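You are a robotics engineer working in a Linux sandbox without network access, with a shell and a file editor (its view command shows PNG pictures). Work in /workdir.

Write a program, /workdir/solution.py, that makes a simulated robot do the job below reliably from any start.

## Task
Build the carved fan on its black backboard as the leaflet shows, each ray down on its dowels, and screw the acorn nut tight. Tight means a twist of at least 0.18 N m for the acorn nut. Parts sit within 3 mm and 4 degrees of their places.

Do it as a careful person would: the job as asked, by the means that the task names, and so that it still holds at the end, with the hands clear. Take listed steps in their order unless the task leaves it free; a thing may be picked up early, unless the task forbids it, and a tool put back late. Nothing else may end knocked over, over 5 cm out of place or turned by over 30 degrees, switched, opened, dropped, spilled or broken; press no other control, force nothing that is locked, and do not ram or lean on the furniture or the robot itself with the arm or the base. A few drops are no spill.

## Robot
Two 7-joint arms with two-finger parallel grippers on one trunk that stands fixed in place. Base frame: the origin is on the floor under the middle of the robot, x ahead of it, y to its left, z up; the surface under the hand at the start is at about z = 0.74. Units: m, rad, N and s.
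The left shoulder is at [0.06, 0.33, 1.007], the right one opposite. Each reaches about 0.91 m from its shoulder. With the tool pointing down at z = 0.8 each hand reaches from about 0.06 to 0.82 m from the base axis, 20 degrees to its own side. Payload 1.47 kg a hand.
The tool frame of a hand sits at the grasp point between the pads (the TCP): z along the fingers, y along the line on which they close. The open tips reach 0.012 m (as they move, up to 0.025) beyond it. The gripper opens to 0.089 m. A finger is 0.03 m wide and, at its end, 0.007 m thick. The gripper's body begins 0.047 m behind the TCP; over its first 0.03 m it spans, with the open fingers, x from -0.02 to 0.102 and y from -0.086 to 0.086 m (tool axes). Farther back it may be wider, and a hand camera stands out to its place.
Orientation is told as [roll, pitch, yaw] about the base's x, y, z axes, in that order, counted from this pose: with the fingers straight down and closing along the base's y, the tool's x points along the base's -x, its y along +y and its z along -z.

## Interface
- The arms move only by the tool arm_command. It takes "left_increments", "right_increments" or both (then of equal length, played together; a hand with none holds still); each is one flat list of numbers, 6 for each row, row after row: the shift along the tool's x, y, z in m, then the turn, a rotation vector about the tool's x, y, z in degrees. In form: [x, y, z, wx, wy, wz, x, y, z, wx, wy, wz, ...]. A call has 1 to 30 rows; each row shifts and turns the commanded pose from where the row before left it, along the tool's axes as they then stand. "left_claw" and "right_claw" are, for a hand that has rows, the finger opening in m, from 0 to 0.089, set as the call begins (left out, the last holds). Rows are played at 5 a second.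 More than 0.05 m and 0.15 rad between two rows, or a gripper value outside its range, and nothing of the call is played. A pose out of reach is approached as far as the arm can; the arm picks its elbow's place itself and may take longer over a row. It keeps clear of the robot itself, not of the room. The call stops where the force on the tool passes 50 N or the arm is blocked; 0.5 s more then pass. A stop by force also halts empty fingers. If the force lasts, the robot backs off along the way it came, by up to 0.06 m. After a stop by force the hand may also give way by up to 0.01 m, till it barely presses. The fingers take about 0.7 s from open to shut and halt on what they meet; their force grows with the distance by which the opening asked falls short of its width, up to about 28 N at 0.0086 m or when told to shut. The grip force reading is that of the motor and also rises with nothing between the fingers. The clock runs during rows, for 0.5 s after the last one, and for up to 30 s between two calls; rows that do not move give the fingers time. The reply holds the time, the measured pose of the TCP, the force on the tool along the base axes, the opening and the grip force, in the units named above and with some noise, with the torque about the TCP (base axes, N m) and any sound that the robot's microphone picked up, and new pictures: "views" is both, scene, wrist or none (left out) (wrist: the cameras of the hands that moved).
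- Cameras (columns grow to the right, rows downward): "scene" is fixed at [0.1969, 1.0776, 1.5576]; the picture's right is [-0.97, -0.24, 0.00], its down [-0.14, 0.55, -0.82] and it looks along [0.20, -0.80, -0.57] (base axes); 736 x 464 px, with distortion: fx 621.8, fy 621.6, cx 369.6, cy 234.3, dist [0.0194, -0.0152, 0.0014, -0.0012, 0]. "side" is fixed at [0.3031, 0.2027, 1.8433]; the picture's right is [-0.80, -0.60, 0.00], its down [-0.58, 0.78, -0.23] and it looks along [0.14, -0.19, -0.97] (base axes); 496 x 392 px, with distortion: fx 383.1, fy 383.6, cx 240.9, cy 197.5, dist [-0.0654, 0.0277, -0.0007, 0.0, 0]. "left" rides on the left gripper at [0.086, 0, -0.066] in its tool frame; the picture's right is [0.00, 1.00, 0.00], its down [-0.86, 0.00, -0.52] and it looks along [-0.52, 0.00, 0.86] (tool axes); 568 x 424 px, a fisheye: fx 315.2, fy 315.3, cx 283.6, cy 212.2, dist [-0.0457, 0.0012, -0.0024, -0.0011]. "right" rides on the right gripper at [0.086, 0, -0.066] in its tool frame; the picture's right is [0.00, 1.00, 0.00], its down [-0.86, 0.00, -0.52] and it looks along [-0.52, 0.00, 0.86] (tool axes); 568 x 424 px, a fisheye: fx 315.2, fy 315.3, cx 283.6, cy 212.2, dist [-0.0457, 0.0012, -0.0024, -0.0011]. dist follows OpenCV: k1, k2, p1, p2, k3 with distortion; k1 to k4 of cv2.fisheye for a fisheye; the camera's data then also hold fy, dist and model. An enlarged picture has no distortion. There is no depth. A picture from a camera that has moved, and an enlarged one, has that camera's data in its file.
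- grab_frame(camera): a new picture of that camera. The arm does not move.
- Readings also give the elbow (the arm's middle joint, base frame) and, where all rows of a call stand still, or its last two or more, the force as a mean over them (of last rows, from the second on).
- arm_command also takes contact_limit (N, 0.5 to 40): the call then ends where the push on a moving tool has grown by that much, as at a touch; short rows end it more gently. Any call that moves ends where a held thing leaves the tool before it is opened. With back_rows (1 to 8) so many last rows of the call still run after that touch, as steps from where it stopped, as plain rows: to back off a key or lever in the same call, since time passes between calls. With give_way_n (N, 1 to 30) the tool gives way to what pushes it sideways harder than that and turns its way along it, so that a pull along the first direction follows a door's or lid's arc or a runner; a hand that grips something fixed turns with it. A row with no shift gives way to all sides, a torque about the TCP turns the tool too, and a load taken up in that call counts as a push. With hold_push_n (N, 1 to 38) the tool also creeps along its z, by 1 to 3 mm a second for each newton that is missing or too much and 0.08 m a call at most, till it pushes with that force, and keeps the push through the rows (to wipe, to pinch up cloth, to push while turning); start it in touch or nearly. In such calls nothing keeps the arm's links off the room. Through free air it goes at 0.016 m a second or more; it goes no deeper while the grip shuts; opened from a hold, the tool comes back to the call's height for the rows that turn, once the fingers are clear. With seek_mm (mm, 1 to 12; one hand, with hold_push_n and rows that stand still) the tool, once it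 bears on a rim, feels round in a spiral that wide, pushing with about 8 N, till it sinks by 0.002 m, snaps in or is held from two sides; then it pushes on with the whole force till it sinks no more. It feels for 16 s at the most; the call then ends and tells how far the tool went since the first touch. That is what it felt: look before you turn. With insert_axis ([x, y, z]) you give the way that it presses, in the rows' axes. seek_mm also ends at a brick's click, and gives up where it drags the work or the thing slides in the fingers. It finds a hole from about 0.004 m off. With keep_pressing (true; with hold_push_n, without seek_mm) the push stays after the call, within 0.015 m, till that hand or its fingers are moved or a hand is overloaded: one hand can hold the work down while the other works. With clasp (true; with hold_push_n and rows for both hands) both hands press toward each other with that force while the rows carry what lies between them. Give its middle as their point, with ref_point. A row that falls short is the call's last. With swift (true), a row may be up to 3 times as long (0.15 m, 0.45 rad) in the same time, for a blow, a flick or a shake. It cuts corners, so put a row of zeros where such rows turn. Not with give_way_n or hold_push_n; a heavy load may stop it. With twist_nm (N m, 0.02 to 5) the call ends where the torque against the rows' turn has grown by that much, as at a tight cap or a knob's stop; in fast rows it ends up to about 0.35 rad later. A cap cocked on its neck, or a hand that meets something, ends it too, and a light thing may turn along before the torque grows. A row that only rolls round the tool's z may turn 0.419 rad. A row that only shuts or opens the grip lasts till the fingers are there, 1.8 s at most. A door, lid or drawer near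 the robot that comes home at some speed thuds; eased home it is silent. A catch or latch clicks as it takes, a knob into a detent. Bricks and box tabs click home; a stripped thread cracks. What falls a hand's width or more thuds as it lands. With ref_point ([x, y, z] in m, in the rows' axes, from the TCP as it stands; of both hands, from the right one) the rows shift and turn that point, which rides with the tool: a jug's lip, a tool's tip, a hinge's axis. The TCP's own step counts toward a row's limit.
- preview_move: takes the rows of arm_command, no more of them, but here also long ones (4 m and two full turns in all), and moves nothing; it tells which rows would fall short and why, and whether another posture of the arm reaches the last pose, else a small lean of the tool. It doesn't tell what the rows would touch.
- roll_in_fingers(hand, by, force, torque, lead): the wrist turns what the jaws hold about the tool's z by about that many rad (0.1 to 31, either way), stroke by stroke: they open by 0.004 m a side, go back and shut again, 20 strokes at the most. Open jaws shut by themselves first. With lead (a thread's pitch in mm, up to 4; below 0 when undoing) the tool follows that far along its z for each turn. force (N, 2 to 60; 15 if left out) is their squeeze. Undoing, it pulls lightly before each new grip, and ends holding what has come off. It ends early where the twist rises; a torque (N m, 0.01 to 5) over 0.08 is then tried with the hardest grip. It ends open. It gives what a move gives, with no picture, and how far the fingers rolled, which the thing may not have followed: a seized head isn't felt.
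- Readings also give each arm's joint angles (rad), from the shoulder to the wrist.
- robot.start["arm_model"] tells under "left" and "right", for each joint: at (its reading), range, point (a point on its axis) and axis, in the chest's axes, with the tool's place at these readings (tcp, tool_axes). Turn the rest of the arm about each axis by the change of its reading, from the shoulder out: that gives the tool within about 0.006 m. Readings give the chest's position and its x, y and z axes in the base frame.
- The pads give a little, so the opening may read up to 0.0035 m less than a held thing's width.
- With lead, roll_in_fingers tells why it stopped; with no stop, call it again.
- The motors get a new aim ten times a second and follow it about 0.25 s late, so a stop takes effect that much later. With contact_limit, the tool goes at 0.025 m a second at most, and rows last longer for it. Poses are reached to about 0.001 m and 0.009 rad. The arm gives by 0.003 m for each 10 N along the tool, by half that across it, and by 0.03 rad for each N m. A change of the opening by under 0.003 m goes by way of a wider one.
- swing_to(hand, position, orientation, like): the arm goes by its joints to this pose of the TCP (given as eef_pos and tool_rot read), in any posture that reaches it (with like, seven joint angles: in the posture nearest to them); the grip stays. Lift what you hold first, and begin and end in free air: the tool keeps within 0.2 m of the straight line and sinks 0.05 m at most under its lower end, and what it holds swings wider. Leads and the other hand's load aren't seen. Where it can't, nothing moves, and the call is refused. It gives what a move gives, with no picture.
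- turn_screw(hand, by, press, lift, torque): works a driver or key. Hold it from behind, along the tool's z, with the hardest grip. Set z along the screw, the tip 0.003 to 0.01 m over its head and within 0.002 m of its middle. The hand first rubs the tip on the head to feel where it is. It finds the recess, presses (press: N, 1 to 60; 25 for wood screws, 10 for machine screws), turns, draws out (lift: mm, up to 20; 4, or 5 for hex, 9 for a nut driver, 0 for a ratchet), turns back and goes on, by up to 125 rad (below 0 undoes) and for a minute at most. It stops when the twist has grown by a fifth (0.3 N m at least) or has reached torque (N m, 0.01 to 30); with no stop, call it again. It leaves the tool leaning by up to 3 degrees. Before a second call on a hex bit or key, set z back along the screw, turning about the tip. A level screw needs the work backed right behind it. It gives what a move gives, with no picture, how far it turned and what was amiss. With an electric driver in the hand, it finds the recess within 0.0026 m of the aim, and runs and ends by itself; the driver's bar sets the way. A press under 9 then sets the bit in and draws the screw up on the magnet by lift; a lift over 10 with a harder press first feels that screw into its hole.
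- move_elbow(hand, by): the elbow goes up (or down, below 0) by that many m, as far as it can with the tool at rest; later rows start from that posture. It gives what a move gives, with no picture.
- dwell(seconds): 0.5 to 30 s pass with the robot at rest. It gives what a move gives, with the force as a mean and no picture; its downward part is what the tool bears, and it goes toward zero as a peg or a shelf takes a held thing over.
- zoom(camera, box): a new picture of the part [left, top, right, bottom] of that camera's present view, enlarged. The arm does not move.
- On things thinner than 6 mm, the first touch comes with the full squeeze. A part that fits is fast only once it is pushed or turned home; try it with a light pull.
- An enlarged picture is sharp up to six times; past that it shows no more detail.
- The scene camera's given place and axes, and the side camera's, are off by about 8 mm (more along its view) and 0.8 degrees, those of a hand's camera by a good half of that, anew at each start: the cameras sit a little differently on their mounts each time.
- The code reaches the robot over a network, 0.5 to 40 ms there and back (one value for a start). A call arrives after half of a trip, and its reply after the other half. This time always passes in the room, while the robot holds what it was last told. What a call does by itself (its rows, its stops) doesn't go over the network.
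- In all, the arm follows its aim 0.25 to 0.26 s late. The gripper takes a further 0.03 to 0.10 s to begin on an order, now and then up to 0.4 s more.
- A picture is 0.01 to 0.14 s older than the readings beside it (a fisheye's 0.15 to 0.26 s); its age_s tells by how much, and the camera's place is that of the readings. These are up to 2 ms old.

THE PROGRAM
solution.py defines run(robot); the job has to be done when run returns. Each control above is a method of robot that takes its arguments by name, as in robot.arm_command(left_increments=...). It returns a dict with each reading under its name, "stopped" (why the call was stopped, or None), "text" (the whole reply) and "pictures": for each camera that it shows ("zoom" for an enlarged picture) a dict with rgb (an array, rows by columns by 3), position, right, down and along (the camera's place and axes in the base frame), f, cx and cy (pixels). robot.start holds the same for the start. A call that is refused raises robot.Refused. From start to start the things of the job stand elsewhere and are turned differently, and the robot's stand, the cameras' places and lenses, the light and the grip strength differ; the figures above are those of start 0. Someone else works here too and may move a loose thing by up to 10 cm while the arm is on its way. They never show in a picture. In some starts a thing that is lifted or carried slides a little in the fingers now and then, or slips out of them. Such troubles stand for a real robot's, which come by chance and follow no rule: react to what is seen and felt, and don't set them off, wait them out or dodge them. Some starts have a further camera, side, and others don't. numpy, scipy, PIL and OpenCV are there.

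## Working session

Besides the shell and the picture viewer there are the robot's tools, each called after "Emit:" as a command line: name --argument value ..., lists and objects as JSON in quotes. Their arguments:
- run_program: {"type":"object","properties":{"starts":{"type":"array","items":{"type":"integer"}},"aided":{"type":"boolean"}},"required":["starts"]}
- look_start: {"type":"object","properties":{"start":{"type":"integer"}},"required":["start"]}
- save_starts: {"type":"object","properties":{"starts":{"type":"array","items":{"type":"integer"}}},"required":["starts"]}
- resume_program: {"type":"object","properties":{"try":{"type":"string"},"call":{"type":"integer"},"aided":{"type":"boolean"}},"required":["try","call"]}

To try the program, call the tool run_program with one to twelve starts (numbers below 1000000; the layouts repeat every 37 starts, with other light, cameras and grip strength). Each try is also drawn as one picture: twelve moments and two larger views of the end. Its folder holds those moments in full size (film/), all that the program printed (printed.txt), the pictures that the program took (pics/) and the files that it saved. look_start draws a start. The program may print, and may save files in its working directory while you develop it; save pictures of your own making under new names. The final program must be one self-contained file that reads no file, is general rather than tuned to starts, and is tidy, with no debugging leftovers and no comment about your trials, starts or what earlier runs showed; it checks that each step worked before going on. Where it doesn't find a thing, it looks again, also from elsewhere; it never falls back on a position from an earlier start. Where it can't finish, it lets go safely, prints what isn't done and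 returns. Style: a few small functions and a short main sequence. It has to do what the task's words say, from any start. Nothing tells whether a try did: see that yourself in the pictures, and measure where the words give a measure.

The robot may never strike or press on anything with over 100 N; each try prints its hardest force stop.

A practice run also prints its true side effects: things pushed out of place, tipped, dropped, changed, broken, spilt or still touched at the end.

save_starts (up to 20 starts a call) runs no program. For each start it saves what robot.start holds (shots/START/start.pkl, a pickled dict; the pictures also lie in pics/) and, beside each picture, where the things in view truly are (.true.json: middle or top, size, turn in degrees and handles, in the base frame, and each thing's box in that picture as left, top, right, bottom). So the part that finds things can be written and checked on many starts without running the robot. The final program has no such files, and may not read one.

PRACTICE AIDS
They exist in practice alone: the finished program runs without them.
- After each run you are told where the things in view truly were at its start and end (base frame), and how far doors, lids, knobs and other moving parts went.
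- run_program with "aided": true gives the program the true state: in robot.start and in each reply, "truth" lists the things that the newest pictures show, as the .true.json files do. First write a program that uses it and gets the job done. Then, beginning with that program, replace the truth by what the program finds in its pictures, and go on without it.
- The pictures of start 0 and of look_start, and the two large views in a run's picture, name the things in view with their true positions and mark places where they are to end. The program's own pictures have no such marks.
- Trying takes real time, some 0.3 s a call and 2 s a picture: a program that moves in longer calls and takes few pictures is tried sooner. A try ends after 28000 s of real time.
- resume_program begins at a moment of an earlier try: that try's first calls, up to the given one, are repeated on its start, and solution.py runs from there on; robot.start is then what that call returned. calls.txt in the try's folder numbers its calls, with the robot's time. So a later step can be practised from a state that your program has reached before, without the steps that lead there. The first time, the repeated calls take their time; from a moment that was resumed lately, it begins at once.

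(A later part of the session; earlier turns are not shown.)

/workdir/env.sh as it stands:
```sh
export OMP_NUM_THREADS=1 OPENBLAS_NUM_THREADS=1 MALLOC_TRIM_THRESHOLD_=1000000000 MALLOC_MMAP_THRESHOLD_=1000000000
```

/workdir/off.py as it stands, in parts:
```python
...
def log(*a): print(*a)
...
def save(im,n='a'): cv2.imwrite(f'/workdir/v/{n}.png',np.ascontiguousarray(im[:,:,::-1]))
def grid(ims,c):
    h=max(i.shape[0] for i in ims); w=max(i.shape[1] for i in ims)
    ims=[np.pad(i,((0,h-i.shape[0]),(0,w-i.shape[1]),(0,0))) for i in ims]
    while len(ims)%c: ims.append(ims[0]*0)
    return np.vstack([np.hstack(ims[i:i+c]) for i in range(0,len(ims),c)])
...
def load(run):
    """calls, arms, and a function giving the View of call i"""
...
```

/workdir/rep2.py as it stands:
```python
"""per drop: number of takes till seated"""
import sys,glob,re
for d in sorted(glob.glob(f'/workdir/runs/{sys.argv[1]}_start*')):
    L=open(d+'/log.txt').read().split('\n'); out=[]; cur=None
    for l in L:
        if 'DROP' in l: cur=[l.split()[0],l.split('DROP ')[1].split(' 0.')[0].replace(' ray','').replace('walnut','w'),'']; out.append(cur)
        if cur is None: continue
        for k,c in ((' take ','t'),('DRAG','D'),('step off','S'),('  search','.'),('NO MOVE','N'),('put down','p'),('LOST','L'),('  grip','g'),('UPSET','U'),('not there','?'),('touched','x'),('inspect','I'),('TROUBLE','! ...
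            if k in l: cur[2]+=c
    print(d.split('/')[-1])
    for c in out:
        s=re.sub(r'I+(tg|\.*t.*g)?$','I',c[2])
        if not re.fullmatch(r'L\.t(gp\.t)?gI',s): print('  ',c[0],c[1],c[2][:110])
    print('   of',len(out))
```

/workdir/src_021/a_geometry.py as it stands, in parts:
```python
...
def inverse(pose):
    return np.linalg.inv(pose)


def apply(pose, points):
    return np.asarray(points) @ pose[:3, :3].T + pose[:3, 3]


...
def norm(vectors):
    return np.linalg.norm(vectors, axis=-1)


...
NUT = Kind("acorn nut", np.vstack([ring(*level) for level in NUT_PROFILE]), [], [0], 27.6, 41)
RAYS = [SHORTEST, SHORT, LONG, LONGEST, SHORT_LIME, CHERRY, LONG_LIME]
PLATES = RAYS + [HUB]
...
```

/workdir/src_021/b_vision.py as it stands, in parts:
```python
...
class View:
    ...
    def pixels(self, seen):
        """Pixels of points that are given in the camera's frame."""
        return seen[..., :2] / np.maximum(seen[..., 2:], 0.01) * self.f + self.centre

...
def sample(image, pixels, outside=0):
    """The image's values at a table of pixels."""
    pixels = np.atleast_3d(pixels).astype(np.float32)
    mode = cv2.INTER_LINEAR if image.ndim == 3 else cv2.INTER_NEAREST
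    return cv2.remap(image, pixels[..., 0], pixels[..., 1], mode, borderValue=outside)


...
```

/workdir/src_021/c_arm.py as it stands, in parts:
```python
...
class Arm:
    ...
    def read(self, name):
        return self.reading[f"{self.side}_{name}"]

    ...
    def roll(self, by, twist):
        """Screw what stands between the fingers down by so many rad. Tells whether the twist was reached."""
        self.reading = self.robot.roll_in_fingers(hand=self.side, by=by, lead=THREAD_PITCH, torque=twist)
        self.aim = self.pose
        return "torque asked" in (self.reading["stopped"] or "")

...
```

```bash
cd /workdir && . env.sh && python rep2.py 021; grep -h "face" runs/021_start*/log.txt | tr '\n' ' '
```

```text
021_start11
   #209 long w L.tgD.tgD.t?.t?.t?...........................!!
   of 6
021_start12
   #149 short w L.tgUp.tgItg
   #220 long w L.tgItU?...............tU?...........tU?.................tU?..tU?.tNU?.tNU?.........................!!
   of 5
021_start14
   #84 shortest w L.tgD.tgD.txD.tgItgp.tg
   #292 long w L.tU?..tU?...........................!!
   of 6
021_start3
   #53 shortest w L.tgUp.tgUp.tgItg
   #114 shortest w L.tgUp.tgUp.tgItg
   #177 short w L.tgUp.tgUp.tgItg
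   #321 long w L.tU?....tU?.tU?...........................!!
   of 6
021_start6
   #140 short w L..tUgUp.tN.tNU.tNU.tNU.tNU.tNU.tNU.tNU.tNU.tNU.tNU.tNU.tNU.tNU.tNU.tNU.tNU.tNU!!
   of 4
#46   face 1.91 #60   face 1.90 #82   face 1.47 #96   face 2.68 #113   face 3.30 #127   face 1.10 #143   face 2.24 #159   face 1.70 #175   face 1.81 #189   face 2.25 #205   face 2.10 #221   face 2.69 #238   face 2.25 #50   face 1.98 #64   face 1.79 #80   face 2.19 #94   face 2.38 #112   face 2.08 #126   face 2.07 #145   face 2.06 #159   face 0.81 #177   face 2.15 #216   face 1.20 #231   face 1.27 #46   face 1.55 #60   face 1.77 #80   face 1.81 #94   face 1.81 #110   face 1.44 #126   face 1.51 #141   face 1.48 #157   face 1.74 #173   face 1.89 #189   face 2.68 #211   face 1.33 #225   face 0.94 #244   face 1.74 #258   face 1.52 #272   face 1.65 #287   face 1.73 #49   face 2.22 #63   face 0.48 #77   face 0.23 #93   face 2.09 #110   face 2.40 #124   face 0.47 #138   face 0.22 #154   face 1.31 #173   face 3.15 #187   face 0.66 #201   face 0.26 #218   face 2.50 #235   face 1.33 #249   face 2.66 #284   face 1.93 #298   face 1.89 #317   face 1.94 #49   face 1.98 #63   face 3.26 #78   face 3.13 #92   face 2.68 #107   face 2.67 #121   face 3.43 #136   face 2.89 #167   face 0.45 #172   face 0.31 #177   face 0.63 #182   face 0.27 #187   face 0.25 #192   face 0.60 #197   face 0.26 #202   face 0.31 #207   face 0.59 #212   face 0.35 #217   face 0.30 #222   face 0.54 #227   face 0.30 #232   face 0.26 #237   face 0.59 #242   face 0.29 #247   face 0.28 #252   face 0.58 
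```

```bash
cd /workdir && tail -45 runs/021_start12/log.txt | cut -c1-190; cat off.py shw.py
```

```text
#342   search long walnut ray [0.7 0.4 0.7] []
#344   search long walnut ray [0.5 0.4 0.7] []
#346   search long walnut ray [0.7 0.1 0.7] []
#348   search long walnut ray [0.5 0.2 0.7] []
#350   search long walnut ray [0.9 0.3 0.7] []
#352   search long walnut ray [0.8 0.1 0.7] []
#354   search long walnut ray [0.7 0.6 0.7] [('[757.5 545.6 756.1]', '1.42')]
#354 take long walnut ray -26 left [757.5 545.6 756.1] cost 0.5  UPSET
#356   not there None
#359   search long walnut ray [0.8 0.5 0.7] []
#361   search long walnut ray [0.7 0.6 0.7] [('[804.7 546.3 757.3]', '1.41')]
#361 take long walnut ray -26 left [804.7 546.3 757.3] cost 0.9  UPSET
#363   not there None
#366   search long walnut ray [0.8 0.5 0.7] [('[973.9 545.  753.9]', '1.45')]
#366 take long walnut ray -26 left [973.9 545.  753.9] NO MOVE STAGE UPSET
#367   not there None
#369   search long walnut ray [1.  0.5 0.7] [('[1076.3  544.1  749.8]', '1.46')]
#369 take long walnut ray -26 left [1076.3  544.1  749.8] NO MOVE STAGE UPSET
#370   not there None
#372   search long walnut ray [0.9 0.5 0.7] []
#374   search long walnut ray [0.9 0.3 0.7] []
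#376   search long walnut ray [0.7 0.6 0.7] []
#378   search long walnut ray [0.7 0.4 0.7] []
#380   search long walnut ray [0.8 0.1 0.7] []
#382   search long walnut ray [0.5 0.6 0.7] []
#384   search long walnut ray [0.7 0.1 0.7] []
#386   search long walnut ray [0.5 0.4 0.7] []
#388   search long walnut ray [1.1 0.5 0.7] []
#390   search long walnut ray [0.9 0.5 0.7] []
#392   search long walnut ray [0.9 0.3 0.7] []
#394   search long walnut ray [0.7 0.6 0.7] []
#396   search long walnut ray [0.7 0.4 0.7] []
#398   search long walnut ray [0.8 0.1 0.7] []
#400   search long walnut ray [0.5 0.6 0.7] []
#402   search long walnut ray [0.7 0.1 0.7] []
#404   search long walnut ray [0.5 0.4 0.7] []
#406   search long walnut ray [0.9 0.5 0.7] []
#408   search long walnut ray [0.9 0.3 0.7] []
#410   search long walnut ray [0.7 0.6 0.7] []
#412   search long walnut ray [0.7 0.4 0.7] []
#414   search long walnut ray [0.8 0.1 0.7] []
#416   search long walnut ray [0.5 0.6 0.7] []
#418   search long walnut ray [0.7 0.1 0.7] []
#420   search long walnut ray [0.5 0.4 0.7] []
#420 TROUBLE a long walnut ray was not found
import pickle,json,time,glob,sys
exec(''.join(open(f).read() for f in sorted(glob.glob('/workdir/src/*.py'))))
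def log(*a): print(*a)
BENCH=[]
np.set_printoptions(precision=2,suppress=True,linewidth=200)
class R:
    class Refused(Exception): pass
def robot_of(s):
    r=R(); r.start=pickle.load(open(f'/workdir/shots/{s}/start.pkl','rb')); return r
def draw(view,edges,pose,span=0.001,scale=2,hidden_by=(),im=None):
    if im is None:
        im=np.clip(view.rgb*1.0,0,255); im=(im/255)**0.7*255; im[view.blind>0]=im[view.blind>0]*.7+[60,0,0]
        im=cv2.resize(im.astype(np.uint8),None,fx=scale,fy=scale,interpolation=cv2.INTER_CUBIC)
    tc=inverse(view.pose)@pose
    rows,goal,pixel,found=match_edges(edges,view,tc,span,hidden_by)
    if len(rows):
        px=view.pixels(apply(tc,rows[:,:3]))
        for p,g,f in zip(px,goal,found):
            q=lambda a:tuple(np.round((a+.5)*scale-.5).astype(int))
            if f: cv2.circle(im,q(g),0,(255,255,0),-1)
            cv2.circle(im,q(p),1,(0,255,0) if f else (255,0,0),-1)
    return im
def save(im,n='a'): cv2.imwrite(f'/workdir/v/{n}.png',np.ascontiguousarray(im[:,:,::-1]))
def grid(ims,c):
    h=max(i.shape[0] for i in ims); w=max(i.shape[1] for i in ims)
    ims=[np.pad(i,((0,h-i.shape[0]),(0,w-i.shape[1]),(0,0))) for i in ims]
    while len(ims)%c: ims.append(ims[0]*0)
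    return np.vstack([np.hstack(ims[i:i+c]) for i in range(0,len(ims),c)])
def truth(s):
    T={}
    for c in ['scene','left','right','side']:
        try: d=json.load(open(f'/workdir/shots/{s%37}/pics/000_{c}.true.json'))
        except: continue
        for t in d['things']: T[(t['name'],tuple(t['centre']))]=t
    return list(T.values())
def unslim(r):
    if r.get('pictures'):
        r=dict(r,pictures={c:dict(p,rgb=cv2.imdecode(p['rgb'],1)) if 'rgb' in p else p for c,p in r['pictures'].items()})
    return r
def load(run):
    """calls, arms, and a function giving the View of call i"""
    C=pickle.load(open(f'/workdir/runs/{run}/calls.pkl','rb'))
    r=R(); r.start=unslim(C[0][2]); arms={h:Arm(r,h) for h in('left','right')}
    try:
        m,board=pickle.load(open(f'/workdir/runs/{run}/cal.pkl','rb'))[:2]; arms['left'].mount,arms['right'].mount=m
    except Exception: board=None
    def view(i):
        n,k,rep=C[i]; a=arms[k['camera']]
        a.reading=next(C[j][2] for j in range(i,-1,-1) if 'left_width' in C[j][2])
        return View(list(unslim(rep)['pictures'].values())[0],a)
    return C,arms,view,board
def bench_at(run,call=None):
    """the Bench as it was before a call"""
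    C,arms,view,_=load(run); S=pickle.load(open(f'/workdir/runs/{run}/states.pkl','rb')); cal=pickle.load(open(f'/workdir/runs/{run}/cal.pkl','rb'))
    call=max(k for k in S if call is None or k<=call); st=S[call]
    b=Bench(arms['left'].robot); b.arms=list(arms.values()); b.board=st['board']; K={k.name:k for k in PLATES+[NUT]}; K.update({k.name+'/down':FACE_DOWN[k] for k in RAYS}); K.update({k.name+'/edge':ON_EDGE[k] for k in RAYS})
    for s,f in zip(b.slots,st['filled']): s.filled=f
    b.parts=[Part(K[n],p,m) for n,p,m in st['parts']]; b.ready=[arms[s] for s in st['ready']]; b.plain,b.seen_on_table=cal[2:]
    for a,l in zip(b.arms,st['loads']):
        a.load=l and Part(K[l[0]],l[1]); a.reading=next(C[j][2] for j in range(call-1,-1,-1) if 'left_width' in C[j][2]); a.aim=a.pose
    return b,C,view
"""python shw.py run:call ... : first zoom at/after call, with the known loose parts drawn"""
exec(open('off.py').read())
ims=[]
for a in sys.argv[1:]:
    run,call=a.split(':'); call=int(call); C=pickle.load(open(f'runs/{run}/calls.pkl','rb'))
    i=next(i for i in range(call,len(C)) if C[i][0]=='zoom' or i==call and C[i][0]=='grab_frame')
    b,C,view=bench_at(run,i+1); v=view(i); im=draw(v,part_edges(NUT),shift(z=-5),scale=1) if 0 else None
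    im=((np.clip(v.rgb,0,255)/255)**.7*255).astype(np.uint8)
    for p in b.parts:
        px=v.pixels(apply(inverse(v.pose),p.body))
        if abs(px).max()<3000: cv2.polylines(im,[cv2.convexHull(px.round().astype(np.int32))],True,(0,255,0))
    if im.shape[1]>600: im=im[:,(im.shape[1]-568)//2:][:568,:568].copy()
    cv2.putText(im,f'{run} {i}',(5,15),0,.5,(255,0,0)); ims.append(im)
save(grid(ims,min(3,len(ims))))
```

```bash
cd /workdir && . env.sh && sed -n '/#220 DROP/,$p' runs/021_start12/log.txt | head -40 | cut -c1-200; ls runs/021_start12 runs/021_start12/film
```

```text
#220 DROP long walnut ray 0.348 [ 13.  225.4  71.5]
#222   LOST [629.8 155.8 831. ] 0.000
#226   search long walnut ray [0.6 0.2 0.7] [('[587.2 188.5 754.7]', '1.91'), ('[634.1 144.7 758.8]', '1.50')]
#226 take long walnut ray 26 right [587.2 188.5 754.7] cost 1.1  
#231   fit 0.96 0.93 [586.9 188.5 756.3] tilt 2 views 2
#231   face 1.27
#233   down [-0.6  0.3 -0.8] 
#234   grip 28.8 pitch 25  cost 0.9 open 40  
#236   sight part 0.99 1.00 [ 0.6  0.3  0.  -0.1 -0.4  0.1]
#236         board 0.94 76 [ 0.4 -0.6  0.6 -0.   0.1 -0.2]
#236    fouling -1.6 strain 0.00
#237    aim 0.27
#238   lowered [-0.4 -0.3  1.1] [-0. -0. -0.] [-0.2, 0.9, -0.3] [0.06, -0.05, 0.01]
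#242   inspect 0.99 1.00 board 0.81 498 [0.3 0.1] [ 0.2  0.1  0.4 -0.1 -0.   0.2]
#242 take long walnut ray -26 left [634.1 144.7 758.8] cost 0.3  UPSET
#245   not there None
#247   search long walnut ray [0.6 0.1 0.7] []
#249  * swing_to left None {'t': 672.0}
#251   search long walnut ray [0.7 0.1 0.7] []
#253   search long walnut ray [0.5 0.2 0.7] []
#256   note board 0.80 1001 [-0.1  1.1 -0.  -0.1 -0.  -0. ]
#256   search long walnut ray [ 0.6 -0.1  0.7] []
#259   search long walnut ray [0.8 0.1 0.7] []
#261   search long walnut ray [0.7 0.4 0.7] []
#264   search long walnut ray [ 0.5 -0.   0.7] []
#267   search long walnut ray [0.5 0.4 0.7] []
#270   note board 0.88 840 [ 0.4 -0.6  0.4 -0.  -0.1  0. ]
#270   search long walnut ray [ 0.8 -0.1  0.7] []
#273   search long walnut ray [0.6 0.1 0.7] []
#275   search long walnut ray [0.7 0.1 0.7] []
#277   search long walnut ray [0.5 0.2 0.7] []
#280   note board 0.81 1000 [-0.8  0.3 -0.  -0.  -0.1 -0. ]
#280   search long walnut ray [ 0.6 -0.1  0.7] []
#283   search long walnut ray [0.8 0.1 0.7] []
#285   search long walnut ray [0.7 0.4 0.7] [('[633.  138.8 752.5]', '1.55')]
#285 take long walnut ray -26 left [633.  138.8 752.5] cost 0.0  UPSET
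#287   not there None
#290  * swing_to left None {'t': 904.9}
#292   search long walnut ray [0.6 0.1 0.7] []
#294   search long walnut ray [0.7 0.1 0.7] []
runs/021_start12:
cal.pkl
calls.pkl
calls.txt
film
film.png
log.txt
pics
printed.txt
solution.py
states.pkl

runs/021_start12/film:
00_0s.png
01_42s.png
02_83s.png
03_133s.png
04_213s.png
05_330s.png
06_421s.png
07_607s.png
08_882s.png
09_1108s.png
10_1303s.png
11_1522s.png
```

```bash
cd /workdir && . env.sh && for s in 3:321 11:209 14:292; do echo == $s; sed -n "/#${s#*:} DROP/,\$p" runs/021_start${s%:*}/log.txt | head -32 | cut -c1-170; done
```

```text
== 3:321
#321 DROP long walnut ray 0.742 [61.8 48.5 76.6]
#323   LOST [679.2 178.6 836.7] 0.000
#327   note board 0.80 978 [ 0.6  0.6 -1.3 -0.2 -0.1  0.1]
#327   search long walnut ray [0.7 0.2 0.7] [('[688.1 178.4 776.4]', '1.51')]
#327 take long walnut ray -26 left [688.1 178.4 776.4] cost 1.5  UPSET
#329   note board 0.76 567 [-0.8 -0.5 -1.3  0.1 -0.  -0.1]
#329   not there None
#331   note board 0.81 927 [-0.1  0.9 -1.6 -0.1 -0.1  0. ]
#331   search long walnut ray [0.7 0.2 0.7] []
#333   note board 0.70 856 [ 0.1  0.2 -1.4 -0.  -0.1  0.1]
#333   search long walnut ray [0.6 0.1 0.7] []
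#335   note board 0.84 906 [ 0.1 -0.4 -1.7 -0.1 -0.  -0.1]
#335   search long walnut ray [0.8 0.2 0.7] []
#337   search long walnut ray [0.6 0.3 0.7] [('[590.9 233.2 776.6]', '1.40')]
#337 take long walnut ray -26 left [590.9 233.2 776.6] cost 0.0  UPSET
#339   note board 0.79 671 [-0.3 -0.5 -1.2 -0.1  0.2  0. ]
#339   not there None
#341  * swing_to left None {'t': 1009.0}
#343   note board 0.76 633 [ 1.  -0.6 -1.5 -0.1 -0.1  0. ]
#343   search long walnut ray [0.6 0.2 0.7] [('[592.2 488.1 775.5]', '1.50')]
#343 take long walnut ray -26 left [592.2 488.1 775.5] cost 0.0  UPSET
#345   not there None
#347   search long walnut ray [0.6 0.5 0.7] []
#349   search long walnut ray [0.6 0.5 0.7] []
#351   search long walnut ray [0.6 0.3 0.7] []
#353   search long walnut ray [0.7 0.6 0.7] []
#355   search long walnut ray [0.4 0.5 0.7] []
#357   search long walnut ray [0.8 0.4 0.7] []
#359   search long walnut ray [0.4 0.3 0.7] []
#361   search long walnut ray [0.5 0.7 0.7] []
#363   search long walnut ray [0.7 0.8 0.7] []
#365   search long walnut ray [0.6 0.5 0.7] []
== 11:209
#209 DROP long walnut ray 0.798 [71.1 15.2 78. ]
#211   LOST [588.8  45.5 837.5] 0.000
#215   note board 0.83 1019 [ 0.8  0.  -0.2 -0.1 -0.1  0. ]
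#215   search long walnut ray [0.6 0.  0.7] [('[599.   52.  773.1]', '1.74')]
#215 take long walnut ray -26 left [599.   52.  773.1] cost 2.2  
#217  * swing_to left None {'t': 591.2}
#219   note board 0.88 813 [-0.6  0.4 -0.1  0.   0.1  0. ]
#221   fit 0.93 1.00 [597.9  51.5 781.8] tilt 13 views 2
#221   face 2.69
#223   down [-0.3  0.   0.9] 
#224   grip 41.5 pitch 15  cost 2.5 open 62  
#229   DRAG [ 27.4 -21.8   0. ] [ 26.9 -22.2  -9.4] [0.1, 0.1, 3.5]
#233   note board 0.88 949 [ 0.4  0.3 -0.7 -0.  -0.1 -0.1]
#233   search long walnut ray [0.6 0.1 0.7] [('[600.5  54.8 776.2]', '1.72')]
#233 take long walnut ray -26 right [600.5  54.8 776.2] cost 2.2  
#236   note board 0.86 642 [-1.1 -0.9  0.1  0.   0.1  0. ]
#238   fit 0.90 0.95 [599.4  53.5 781.8] tilt 12 views 2
#238   face 2.25
#240   down [-0.2  0.1  0.6] 
#241   grip 36.0 pitch -0  cost 1.9 open 49  
#246   DRAG [35.  -0.5  0. ] [33.   1.6 -9.7] [-0.1, 0.0, -0.1]
#250   note board 0.86 925 [ 0.4 -0.6 -0.8 -0.1 -0.  -0.5]
#250   search long walnut ray [0.6 0.1 0.7] [('[601.   53.4 774.8]', '1.76')]
#250 take long walnut ray -26 right [601.   53.4 774.8] cost 1.7  
#253   note board 0.84 632 [-1.2  0.7  0.1  0.   0.2 -0.1]
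#253   not there None
#256   note board 0.86 1037 [ 1.6  0.2 -0.6 -0.1 -0.1  0. ]
#256   search long walnut ray [0.6 0.1 0.7] [('[601.   54.1 774.2]', '1.76')]
#256 take long walnut ray -26 right [601.   54.1 774.2] cost 2.2  
#259   note board 0.85 731 [-1.6 -0.5  0.1  0.   0.1 -0. ]
#259   not there None
#262   note board 0.89 1016 [ 1.2  0.9 -0.8  0.  -0.1 -0. ]
== 14:292
#292 DROP long walnut ray 0.052 [ 39.6 168.   72.8]
#294   LOST [658.7 247.8 832.6] 0.000
#298   note board 0.81 1116 [ 0.5  0.5 -0.3  0.1 -0.1 -0.2]
#298   search long walnut ray [0.7 0.2 0.7] [('[665.4 241.9 753.7]', '1.41')]
#298 take long walnut ray -26 left [665.4 241.9 753.7] cost 1.5  UPSET
#300   note board 0.64 216 [-1.1 -0.1 -0.6 -0.   0.   0.2]
#300   not there None
#303   note board 0.84 659 [ 0.4  0.3 -0.6  0.1  0.  -0.1]
#303   search long walnut ray [0.7 0.2 0.7] []
#305   search long walnut ray [0.6 0.3 0.7] [('[591.2 169.1 755.2]', '1.41')]
#305 take long walnut ray -26 left [591.2 169.1 755.2] cost 1.8  UPSET
#307   note board 0.74 523 [-0.2 -0.5  0.5 -0.1 -0.   0. ]
#307   not there None
#310   note board 0.79 739 [ 1.  -0.1 -0.8 -0.  -0.  -0. ]
#310   search long walnut ray [0.6 0.2 0.7] []
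#312   note board 0.82 996 [-0.5 -0.  -0.6 -0.  -0.1  0. ]
#312   search long walnut ray [0.6 0.1 0.7] []
#314   search long walnut ray [0.6 0.3 0.7] []
#316   search long walnut ray [0.5 0.1 0.7] []
#318   search long walnut ray [0.5 0.3 0.7] []
#320   note board 0.80 1028 [ 0.2  0.3 -0.9 -0.  -0.3 -0. ]
#320   search long walnut ray [0.8 0.1 0.7] []
#322   search long walnut ray [0.8 0.3 0.7] []
#325   search long walnut ray [ 0.7 -0.1  0.7] []
#328   search long walnut ray [0.6 0.5 0.7] []
#330   note board 0.79 926 [-0.   0.2 -0.4 -0.  -0.1  0. ]
#330   search long walnut ray [0.6 0.2 0.7] []
#332   note board 0.78 969 [ 0.   0.4 -0.7 -0.1 -0.1 -0. ]
#332   search long walnut ray [0.6 0.1 0.7] []
#334   search long walnut ray [0.6 0.3 0.7] []
#336   search long walnut ray [0.5 0.1 0.7] []
#338   search long walnut ray [0.5 0.3 0.7] []
```

```bash
cd /workdir && . env.sh && python shw.py 021_start12:244 021_start3:328 021_start14:299 021_start11:252 021_start11:221 021_start6:167
```

```text
(no output)
```

View /workdir/v/a.png

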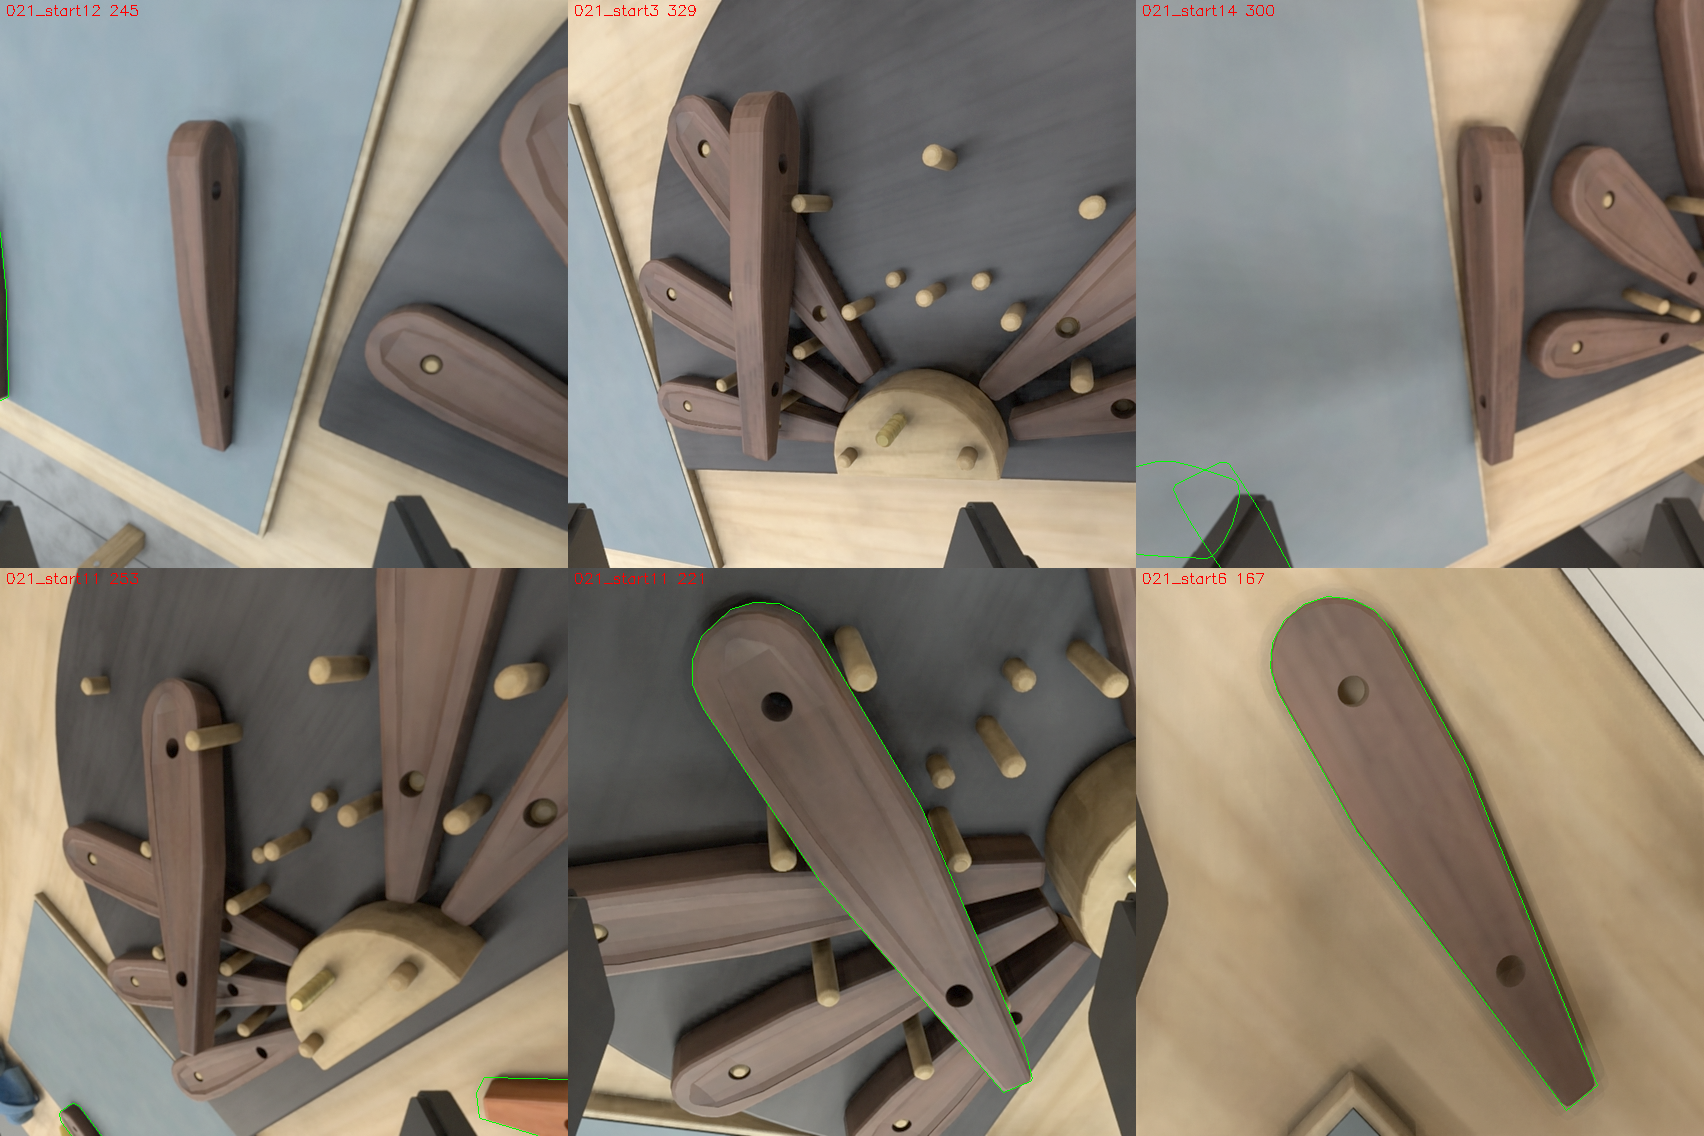

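```bash
cd /workdir && . env.sh && grep -H -B1 "face" runs/021_start*/log.txt | grep -v '^--' | sed 's/runs.//; s/.log.txt.//' | paste - - | awk '$NF<1.35 && !($1~/start6#(18|19|2)/)' | cut -c1-150; python shw.py 021_start12:157 021_start12:159 021_start12:213 021_start14:223 021_start14:225 021_start11:125
```

```text
021_start11#127   fit 0.97 0.93 [767.9 329.8 746.4] tilt 2 views 2	021_start11#127   face 1.10
021_start12#159   fit 0.83 0.79 [659.3 -46.4 786.6] tilt 36 views 2	021_start12#159   face 0.81
021_start12#216   fit 0.94 0.74 [587.  250.1 753.9] tilt 5 views 2	021_start12#216   face 1.20
021_start12#231   fit 0.96 0.93 [586.9 188.5 756.3] tilt 2 views 2	021_start12#231   face 1.27
021_start14#211   fit 0.92 0.93 [580.  276.8 755.2] tilt 0 views 2	021_start14#211   face 1.33
021_start14#225   fit 0.77 0.95 [584.4 260.5 756.4] tilt 6 views 2	021_start14#225   face 0.94
021_start3#63   fit 0.93 0.91 [675.5 244.6 766.8] tilt 4 views 2	021_start3#63   face 0.48
021_start3#77   fit 0.98 0.59 [539.4 209.8 746.1] tilt 0 views 2	021_start3#77   face 0.23
021_start3#124   fit 0.81 0.98 [722.7 285.5 750.5] tilt 15 views 2	021_start3#124   face 0.47
021_start3#138   fit 0.97 0.60 [538.9 178.5 746.2] tilt 0 views 2	021_start3#138   face 0.22
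021_start3#154   fit 0.96 0.80 [732.3 391.  754.1] tilt 0 views 2	021_start3#154   face 1.31
021_start3#187   fit 0.93 0.95 [590.1 308.  756. ] tilt 1 views 2	021_start3#187   face 0.66
021_start3#201   fit 0.97 0.55 [524.4 195.9 746.2] tilt 1 views 2	021_start3#201   face 0.26
021_start3#235   fit 0.97 0.99 [797.6 492.  755. ] tilt 3 views 2	021_start3#235   face 1.33
021_start6#167   fit 0.99 0.87 [833.4 -15.8 747.2] tilt 0 views 2	021_start6#167   face 0.45
021_start6#172   fit 1.00 1.00 [833.4 -15.7 747.1] tilt 1 views 1	021_start6#172   face 0.31
021_start6#177   fit 1.00 0.94 [833.3 -15.5 746.3] tilt 0 views 1	021_start6#177   face 0.63
```

View /workdir/v/a.png

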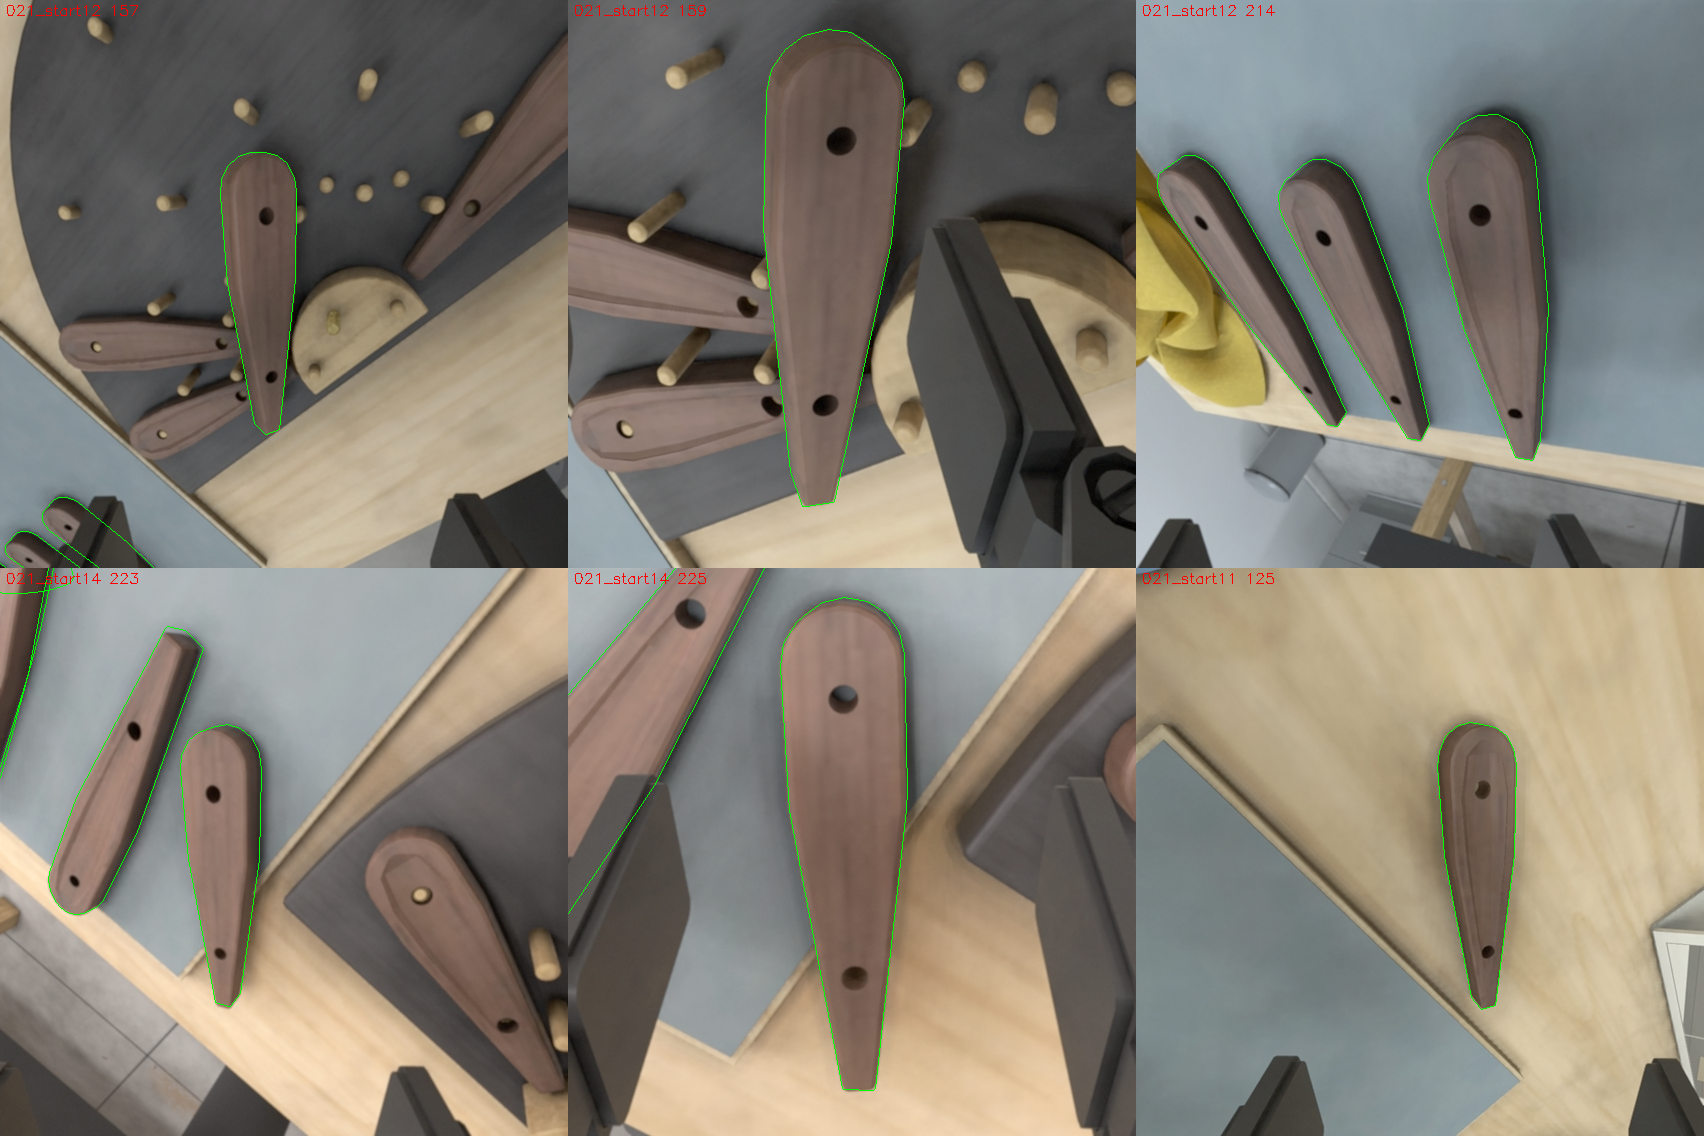

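```bash
cd /workdir && . env.sh && cat > t_face0.py <<'E'
"""collect every examined ray with its close views"""
exec(open('off.py').read())
import re
out=[]
for d in sorted(glob.glob('runs/021_start*')+glob.glob('runs/020_start*')+glob.glob('runs/018_start*')):
    run=d.split('/')[1]; L=open(d+'/log.txt').read().split('\n')
    C,arms,view,_=load(run); S=pickle.load(open(d+'/states.pkl','rb'))
    K={k.name:k for k in PLATES+[NUT]}
    for l in L:
        m=re.match(r'#(\d+)   fit ([\d.]+) ([\d.]+) \[(.*?)\]',l)
        if not m: continue
        i=int(m[1]); pos=np.array(m[4].split(),float)/1000
        if i+1 not in S or C[i][0]!='zoom': continue
        P=[(n,p) for n,p,_ in S[i+1]['parts'] if n.split('/')[0] in K and K[n.split('/')[0]] in RAYS and norm(apply(p,K[n.split('/')[0]].centre)-pos)<.004]
        if not P: continue
        zs=[j for j in range(i-5,i+1) if C[j][0]=='zoom']
        t=max(int(x.split()[0][1:]) for x in L if ' take ' in x and int(x.split()[0][1:])<i)
        zs=[j for j in zs if j>t][-2:]
        vs=[]
        for j in zs:
            v=view(j); vs.append(dict(rgb=cv2.imencode('.png',v.rgb.astype(np.uint8))[1],f=v.f,centre=v.centre,pose=v.pose,blind=np.packbits(v.blind),shape=v.blind.shape))
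        out.append(dict(run=run,call=i,name=P[0][0],pose=P[0][1],views=vs))
    print(run,len(out),flush=True)
pickle.dump(out,open('faces.pkl','wb'))
E
python t_face0.py; ls -la faces.pkl
```

```text
018_start10 14
018_start2 28
018_start30 41
018_start35 57
018_start7 72
020_start11 98
020_start12 127
020_start14 156
020_start3 214
020_start6 241
021_start11 254
021_start12 265
021_start14 281
021_start3 298
021_start6 323
-rw-r--r-- 1 agent agent 258063210 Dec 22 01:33 faces.pkl
```

```bash
cd /workdir && . env.sh && cat > fc.py <<'E'
exec(open('off.py').read())
KK={k.name:k for k in PLATES+[NUT]}
class V(View):
    pose=None
    def __init__(s,d):
        s.rgb=cv2.imdecode(d['rgb'],1).astype(np.float32); s.f=d['f']; s.centre=d['centre']; s.pose=d['pose']; s.blind=np.unpackbits(d['blind'])[:np.prod(d['shape'])].reshape(d['shape'])
F=pickle.load(open('faces.pkl','rb'))
def rect(v,pose,z=0.0135,px=0.00033,x0=.03,x1=.2,h=.02):
    X,Y=np.meshgrid(np.arange(x0,x1,px),np.arange(-h,h,px))
    P=np.dstack([X,Y,X*0+z]); return sample(v.rgb,v.pixels(apply(inverse(v.pose)@pose,P)))
def enh(im):
    g=np.log(im.mean(2)+10); g=g-cv2.GaussianBlur(g,None,12); return np.dstack([np.clip(128+g*600,0,255)]*3).astype(np.uint8)
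E
cat > t_x.py <<'E'
exec(open('fc.py').read())
ims=[]; seen={}
for f in F:
    k=f['name']
    if '/' in k or seen.get(k,0)>=3 or not f['run'].startswith('018'): continue
    seen[k]=seen.get(k,0)+1
    ims.append((k,enh(rect(V(f['views'][-1]),f['pose']))))
ims.sort(key=lambda a:a[0])
save(grid([i for _,i in ims],3))
E
python t_x.py
```

```text
(no output)
```

View /workdir/v/a.png

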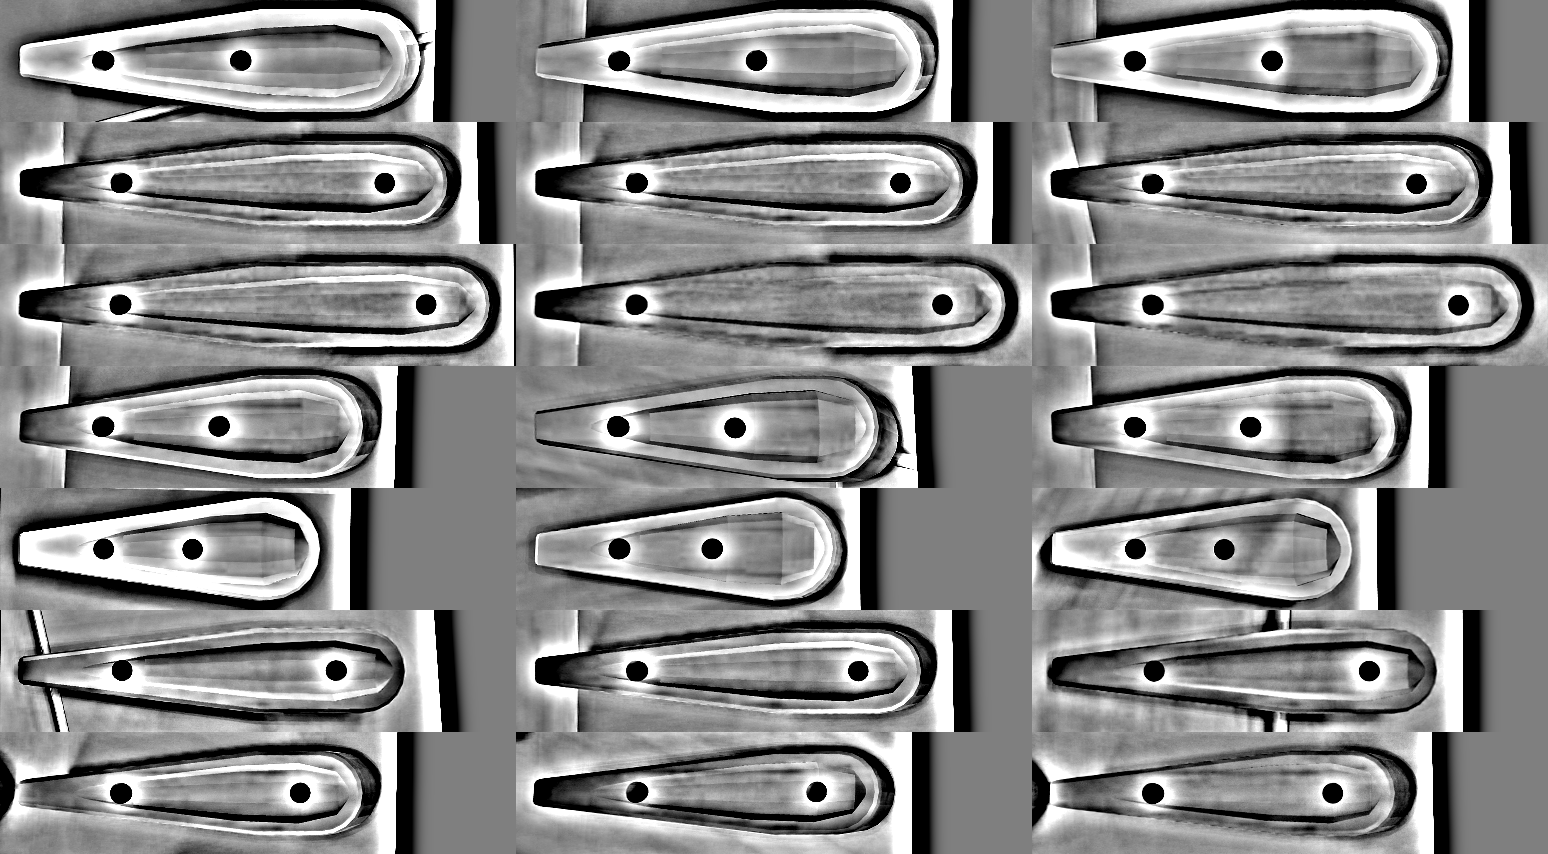

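```bash
cd /workdir && . env.sh && cat > t_x.py <<'E'
exec(open('fc.py').read())
acc={}
px=.00025
for f in F:
    k=f['name']
    if '/' in k or not f['run'].startswith('018'): continue
    g=cv2.GaussianBlur(np.log(rect(V(f['views'][-1]),f['pose'],z=.014,px=px).mean(2)+10),None,1.0)
    m=np.minimum(np.hypot(cv2.Sobel(g,-1,1,0),cv2.Sobel(g,-1,0,1)),.25)
    acc.setdefault(k,[]).append(m)
ims=[]
for k,a in sorted(acc.items()):
    m=np.mean(a,0); m=(m+np.roll(m[::-1],1,0))/2
    ims.append(np.dstack([np.clip(m*1500,0,255)]*3).astype(np.uint8))
    K=KK[k]; end=K.solid[:,0].max()*1000
    hw=lambda x:np.interp(x,*zip(*sorted({(round(p[0]*1000,3),round(p[1]*1000,3)) for p in cv2.convexHull(K.solid[:,:2].astype(np.float32))[:,0] if p[1]>=-1e-6})))
    row=[]
    for x in range(78,int(end)-5,6):
        c=m[80:,int((x-30)/.25)-2:int((x-30)/.25)+3].mean(1); lim=int((hw(x)-2.6)/.25); j=c[16:lim].argmax()+16 if lim>17 else 0
        row.append('%d:%.1f/%.2f'%(x,j*.25,j*.25/hw(x)))
    print(k,end,len(a),' '.join(row))
save(grid(ims,2))
E
python t_x.py
```

```text
long lime ray 164.0 10 78:5.8/0.49 84:6.5/0.52 90:7.2/0.54 96:8.2/0.58 102:9.0/0.59 108:9.8/0.60 114:10.5/0.62 120:11.0/0.64 126:11.2/0.66 132:11.5/0.67 138:11.8/0.69 144:11.2/0.66 150:9.8/0.59 156:6.5/0.46
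long walnut ray 178.0 11 78:4.5/0.47 84:5.0/0.49 90:5.8/0.52 96:6.2/0.53 102:6.8/0.54 108:7.2/0.55 114:8.0/0.58 120:8.5/0.61 126:9.0/0.64 132:9.2/0.66 138:9.5/0.68 144:9.8/0.70 150:9.8/0.70 156:9.0/0.64 162:8.0/0.57 168:7.0/0.53
longest walnut ray 192.0 7 78:4.0/0.42 84:4.8/0.46 90:5.2/0.48 96:6.0/0.51 102:6.5/0.52 108:6.8/0.51 114:7.2/0.52 120:7.8/0.55 126:8.5/0.61 132:8.8/0.62 138:9.0/0.64 144:9.2/0.66 150:9.5/0.68 156:9.8/0.70 162:9.8/0.70 168:9.2/0.66 174:8.2/0.59 180:7.2/0.53 186:6.8/0.60
middle cherry ray 150.0 10 78:6.2/0.54 84:7.2/0.58 90:8.2/0.61 96:9.0/0.63 102:10.0/0.66 108:10.8/0.67 114:11.2/0.66 120:11.5/0.67 126:11.8/0.69 132:11.0/0.64 138:9.2/0.58 144:4.0/0.31
short lime ray 136.0 10 78:7.0/0.60 84:8.2/0.66 90:9.2/0.69 96:10.2/0.71 102:11.0/0.72 108:11.5/0.71 114:11.8/0.69 120:11.0/0.65 126:9.2/0.60
short walnut ray 164.0 13 78:4.8/0.50 84:5.5/0.54 90:4.8/0.43 96:6.5/0.55 102:7.2/0.58 108:8.2/0.63 114:8.5/0.61 120:9.0/0.64 126:9.2/0.66 132:9.5/0.68 138:9.8/0.70 144:9.0/0.64 150:6.2/0.45 156:5.5/0.44
shortest walnut ray 150.0 11 78:5.5/0.58 84:6.0/0.59 90:6.5/0.59 96:7.8/0.66 102:8.2/0.66 108:9.0/0.68 114:7.2/0.52 120:7.5/0.54 126:10.0/0.71 132:9.0/0.64 138:7.8/0.57 144:4.0/0.36
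```

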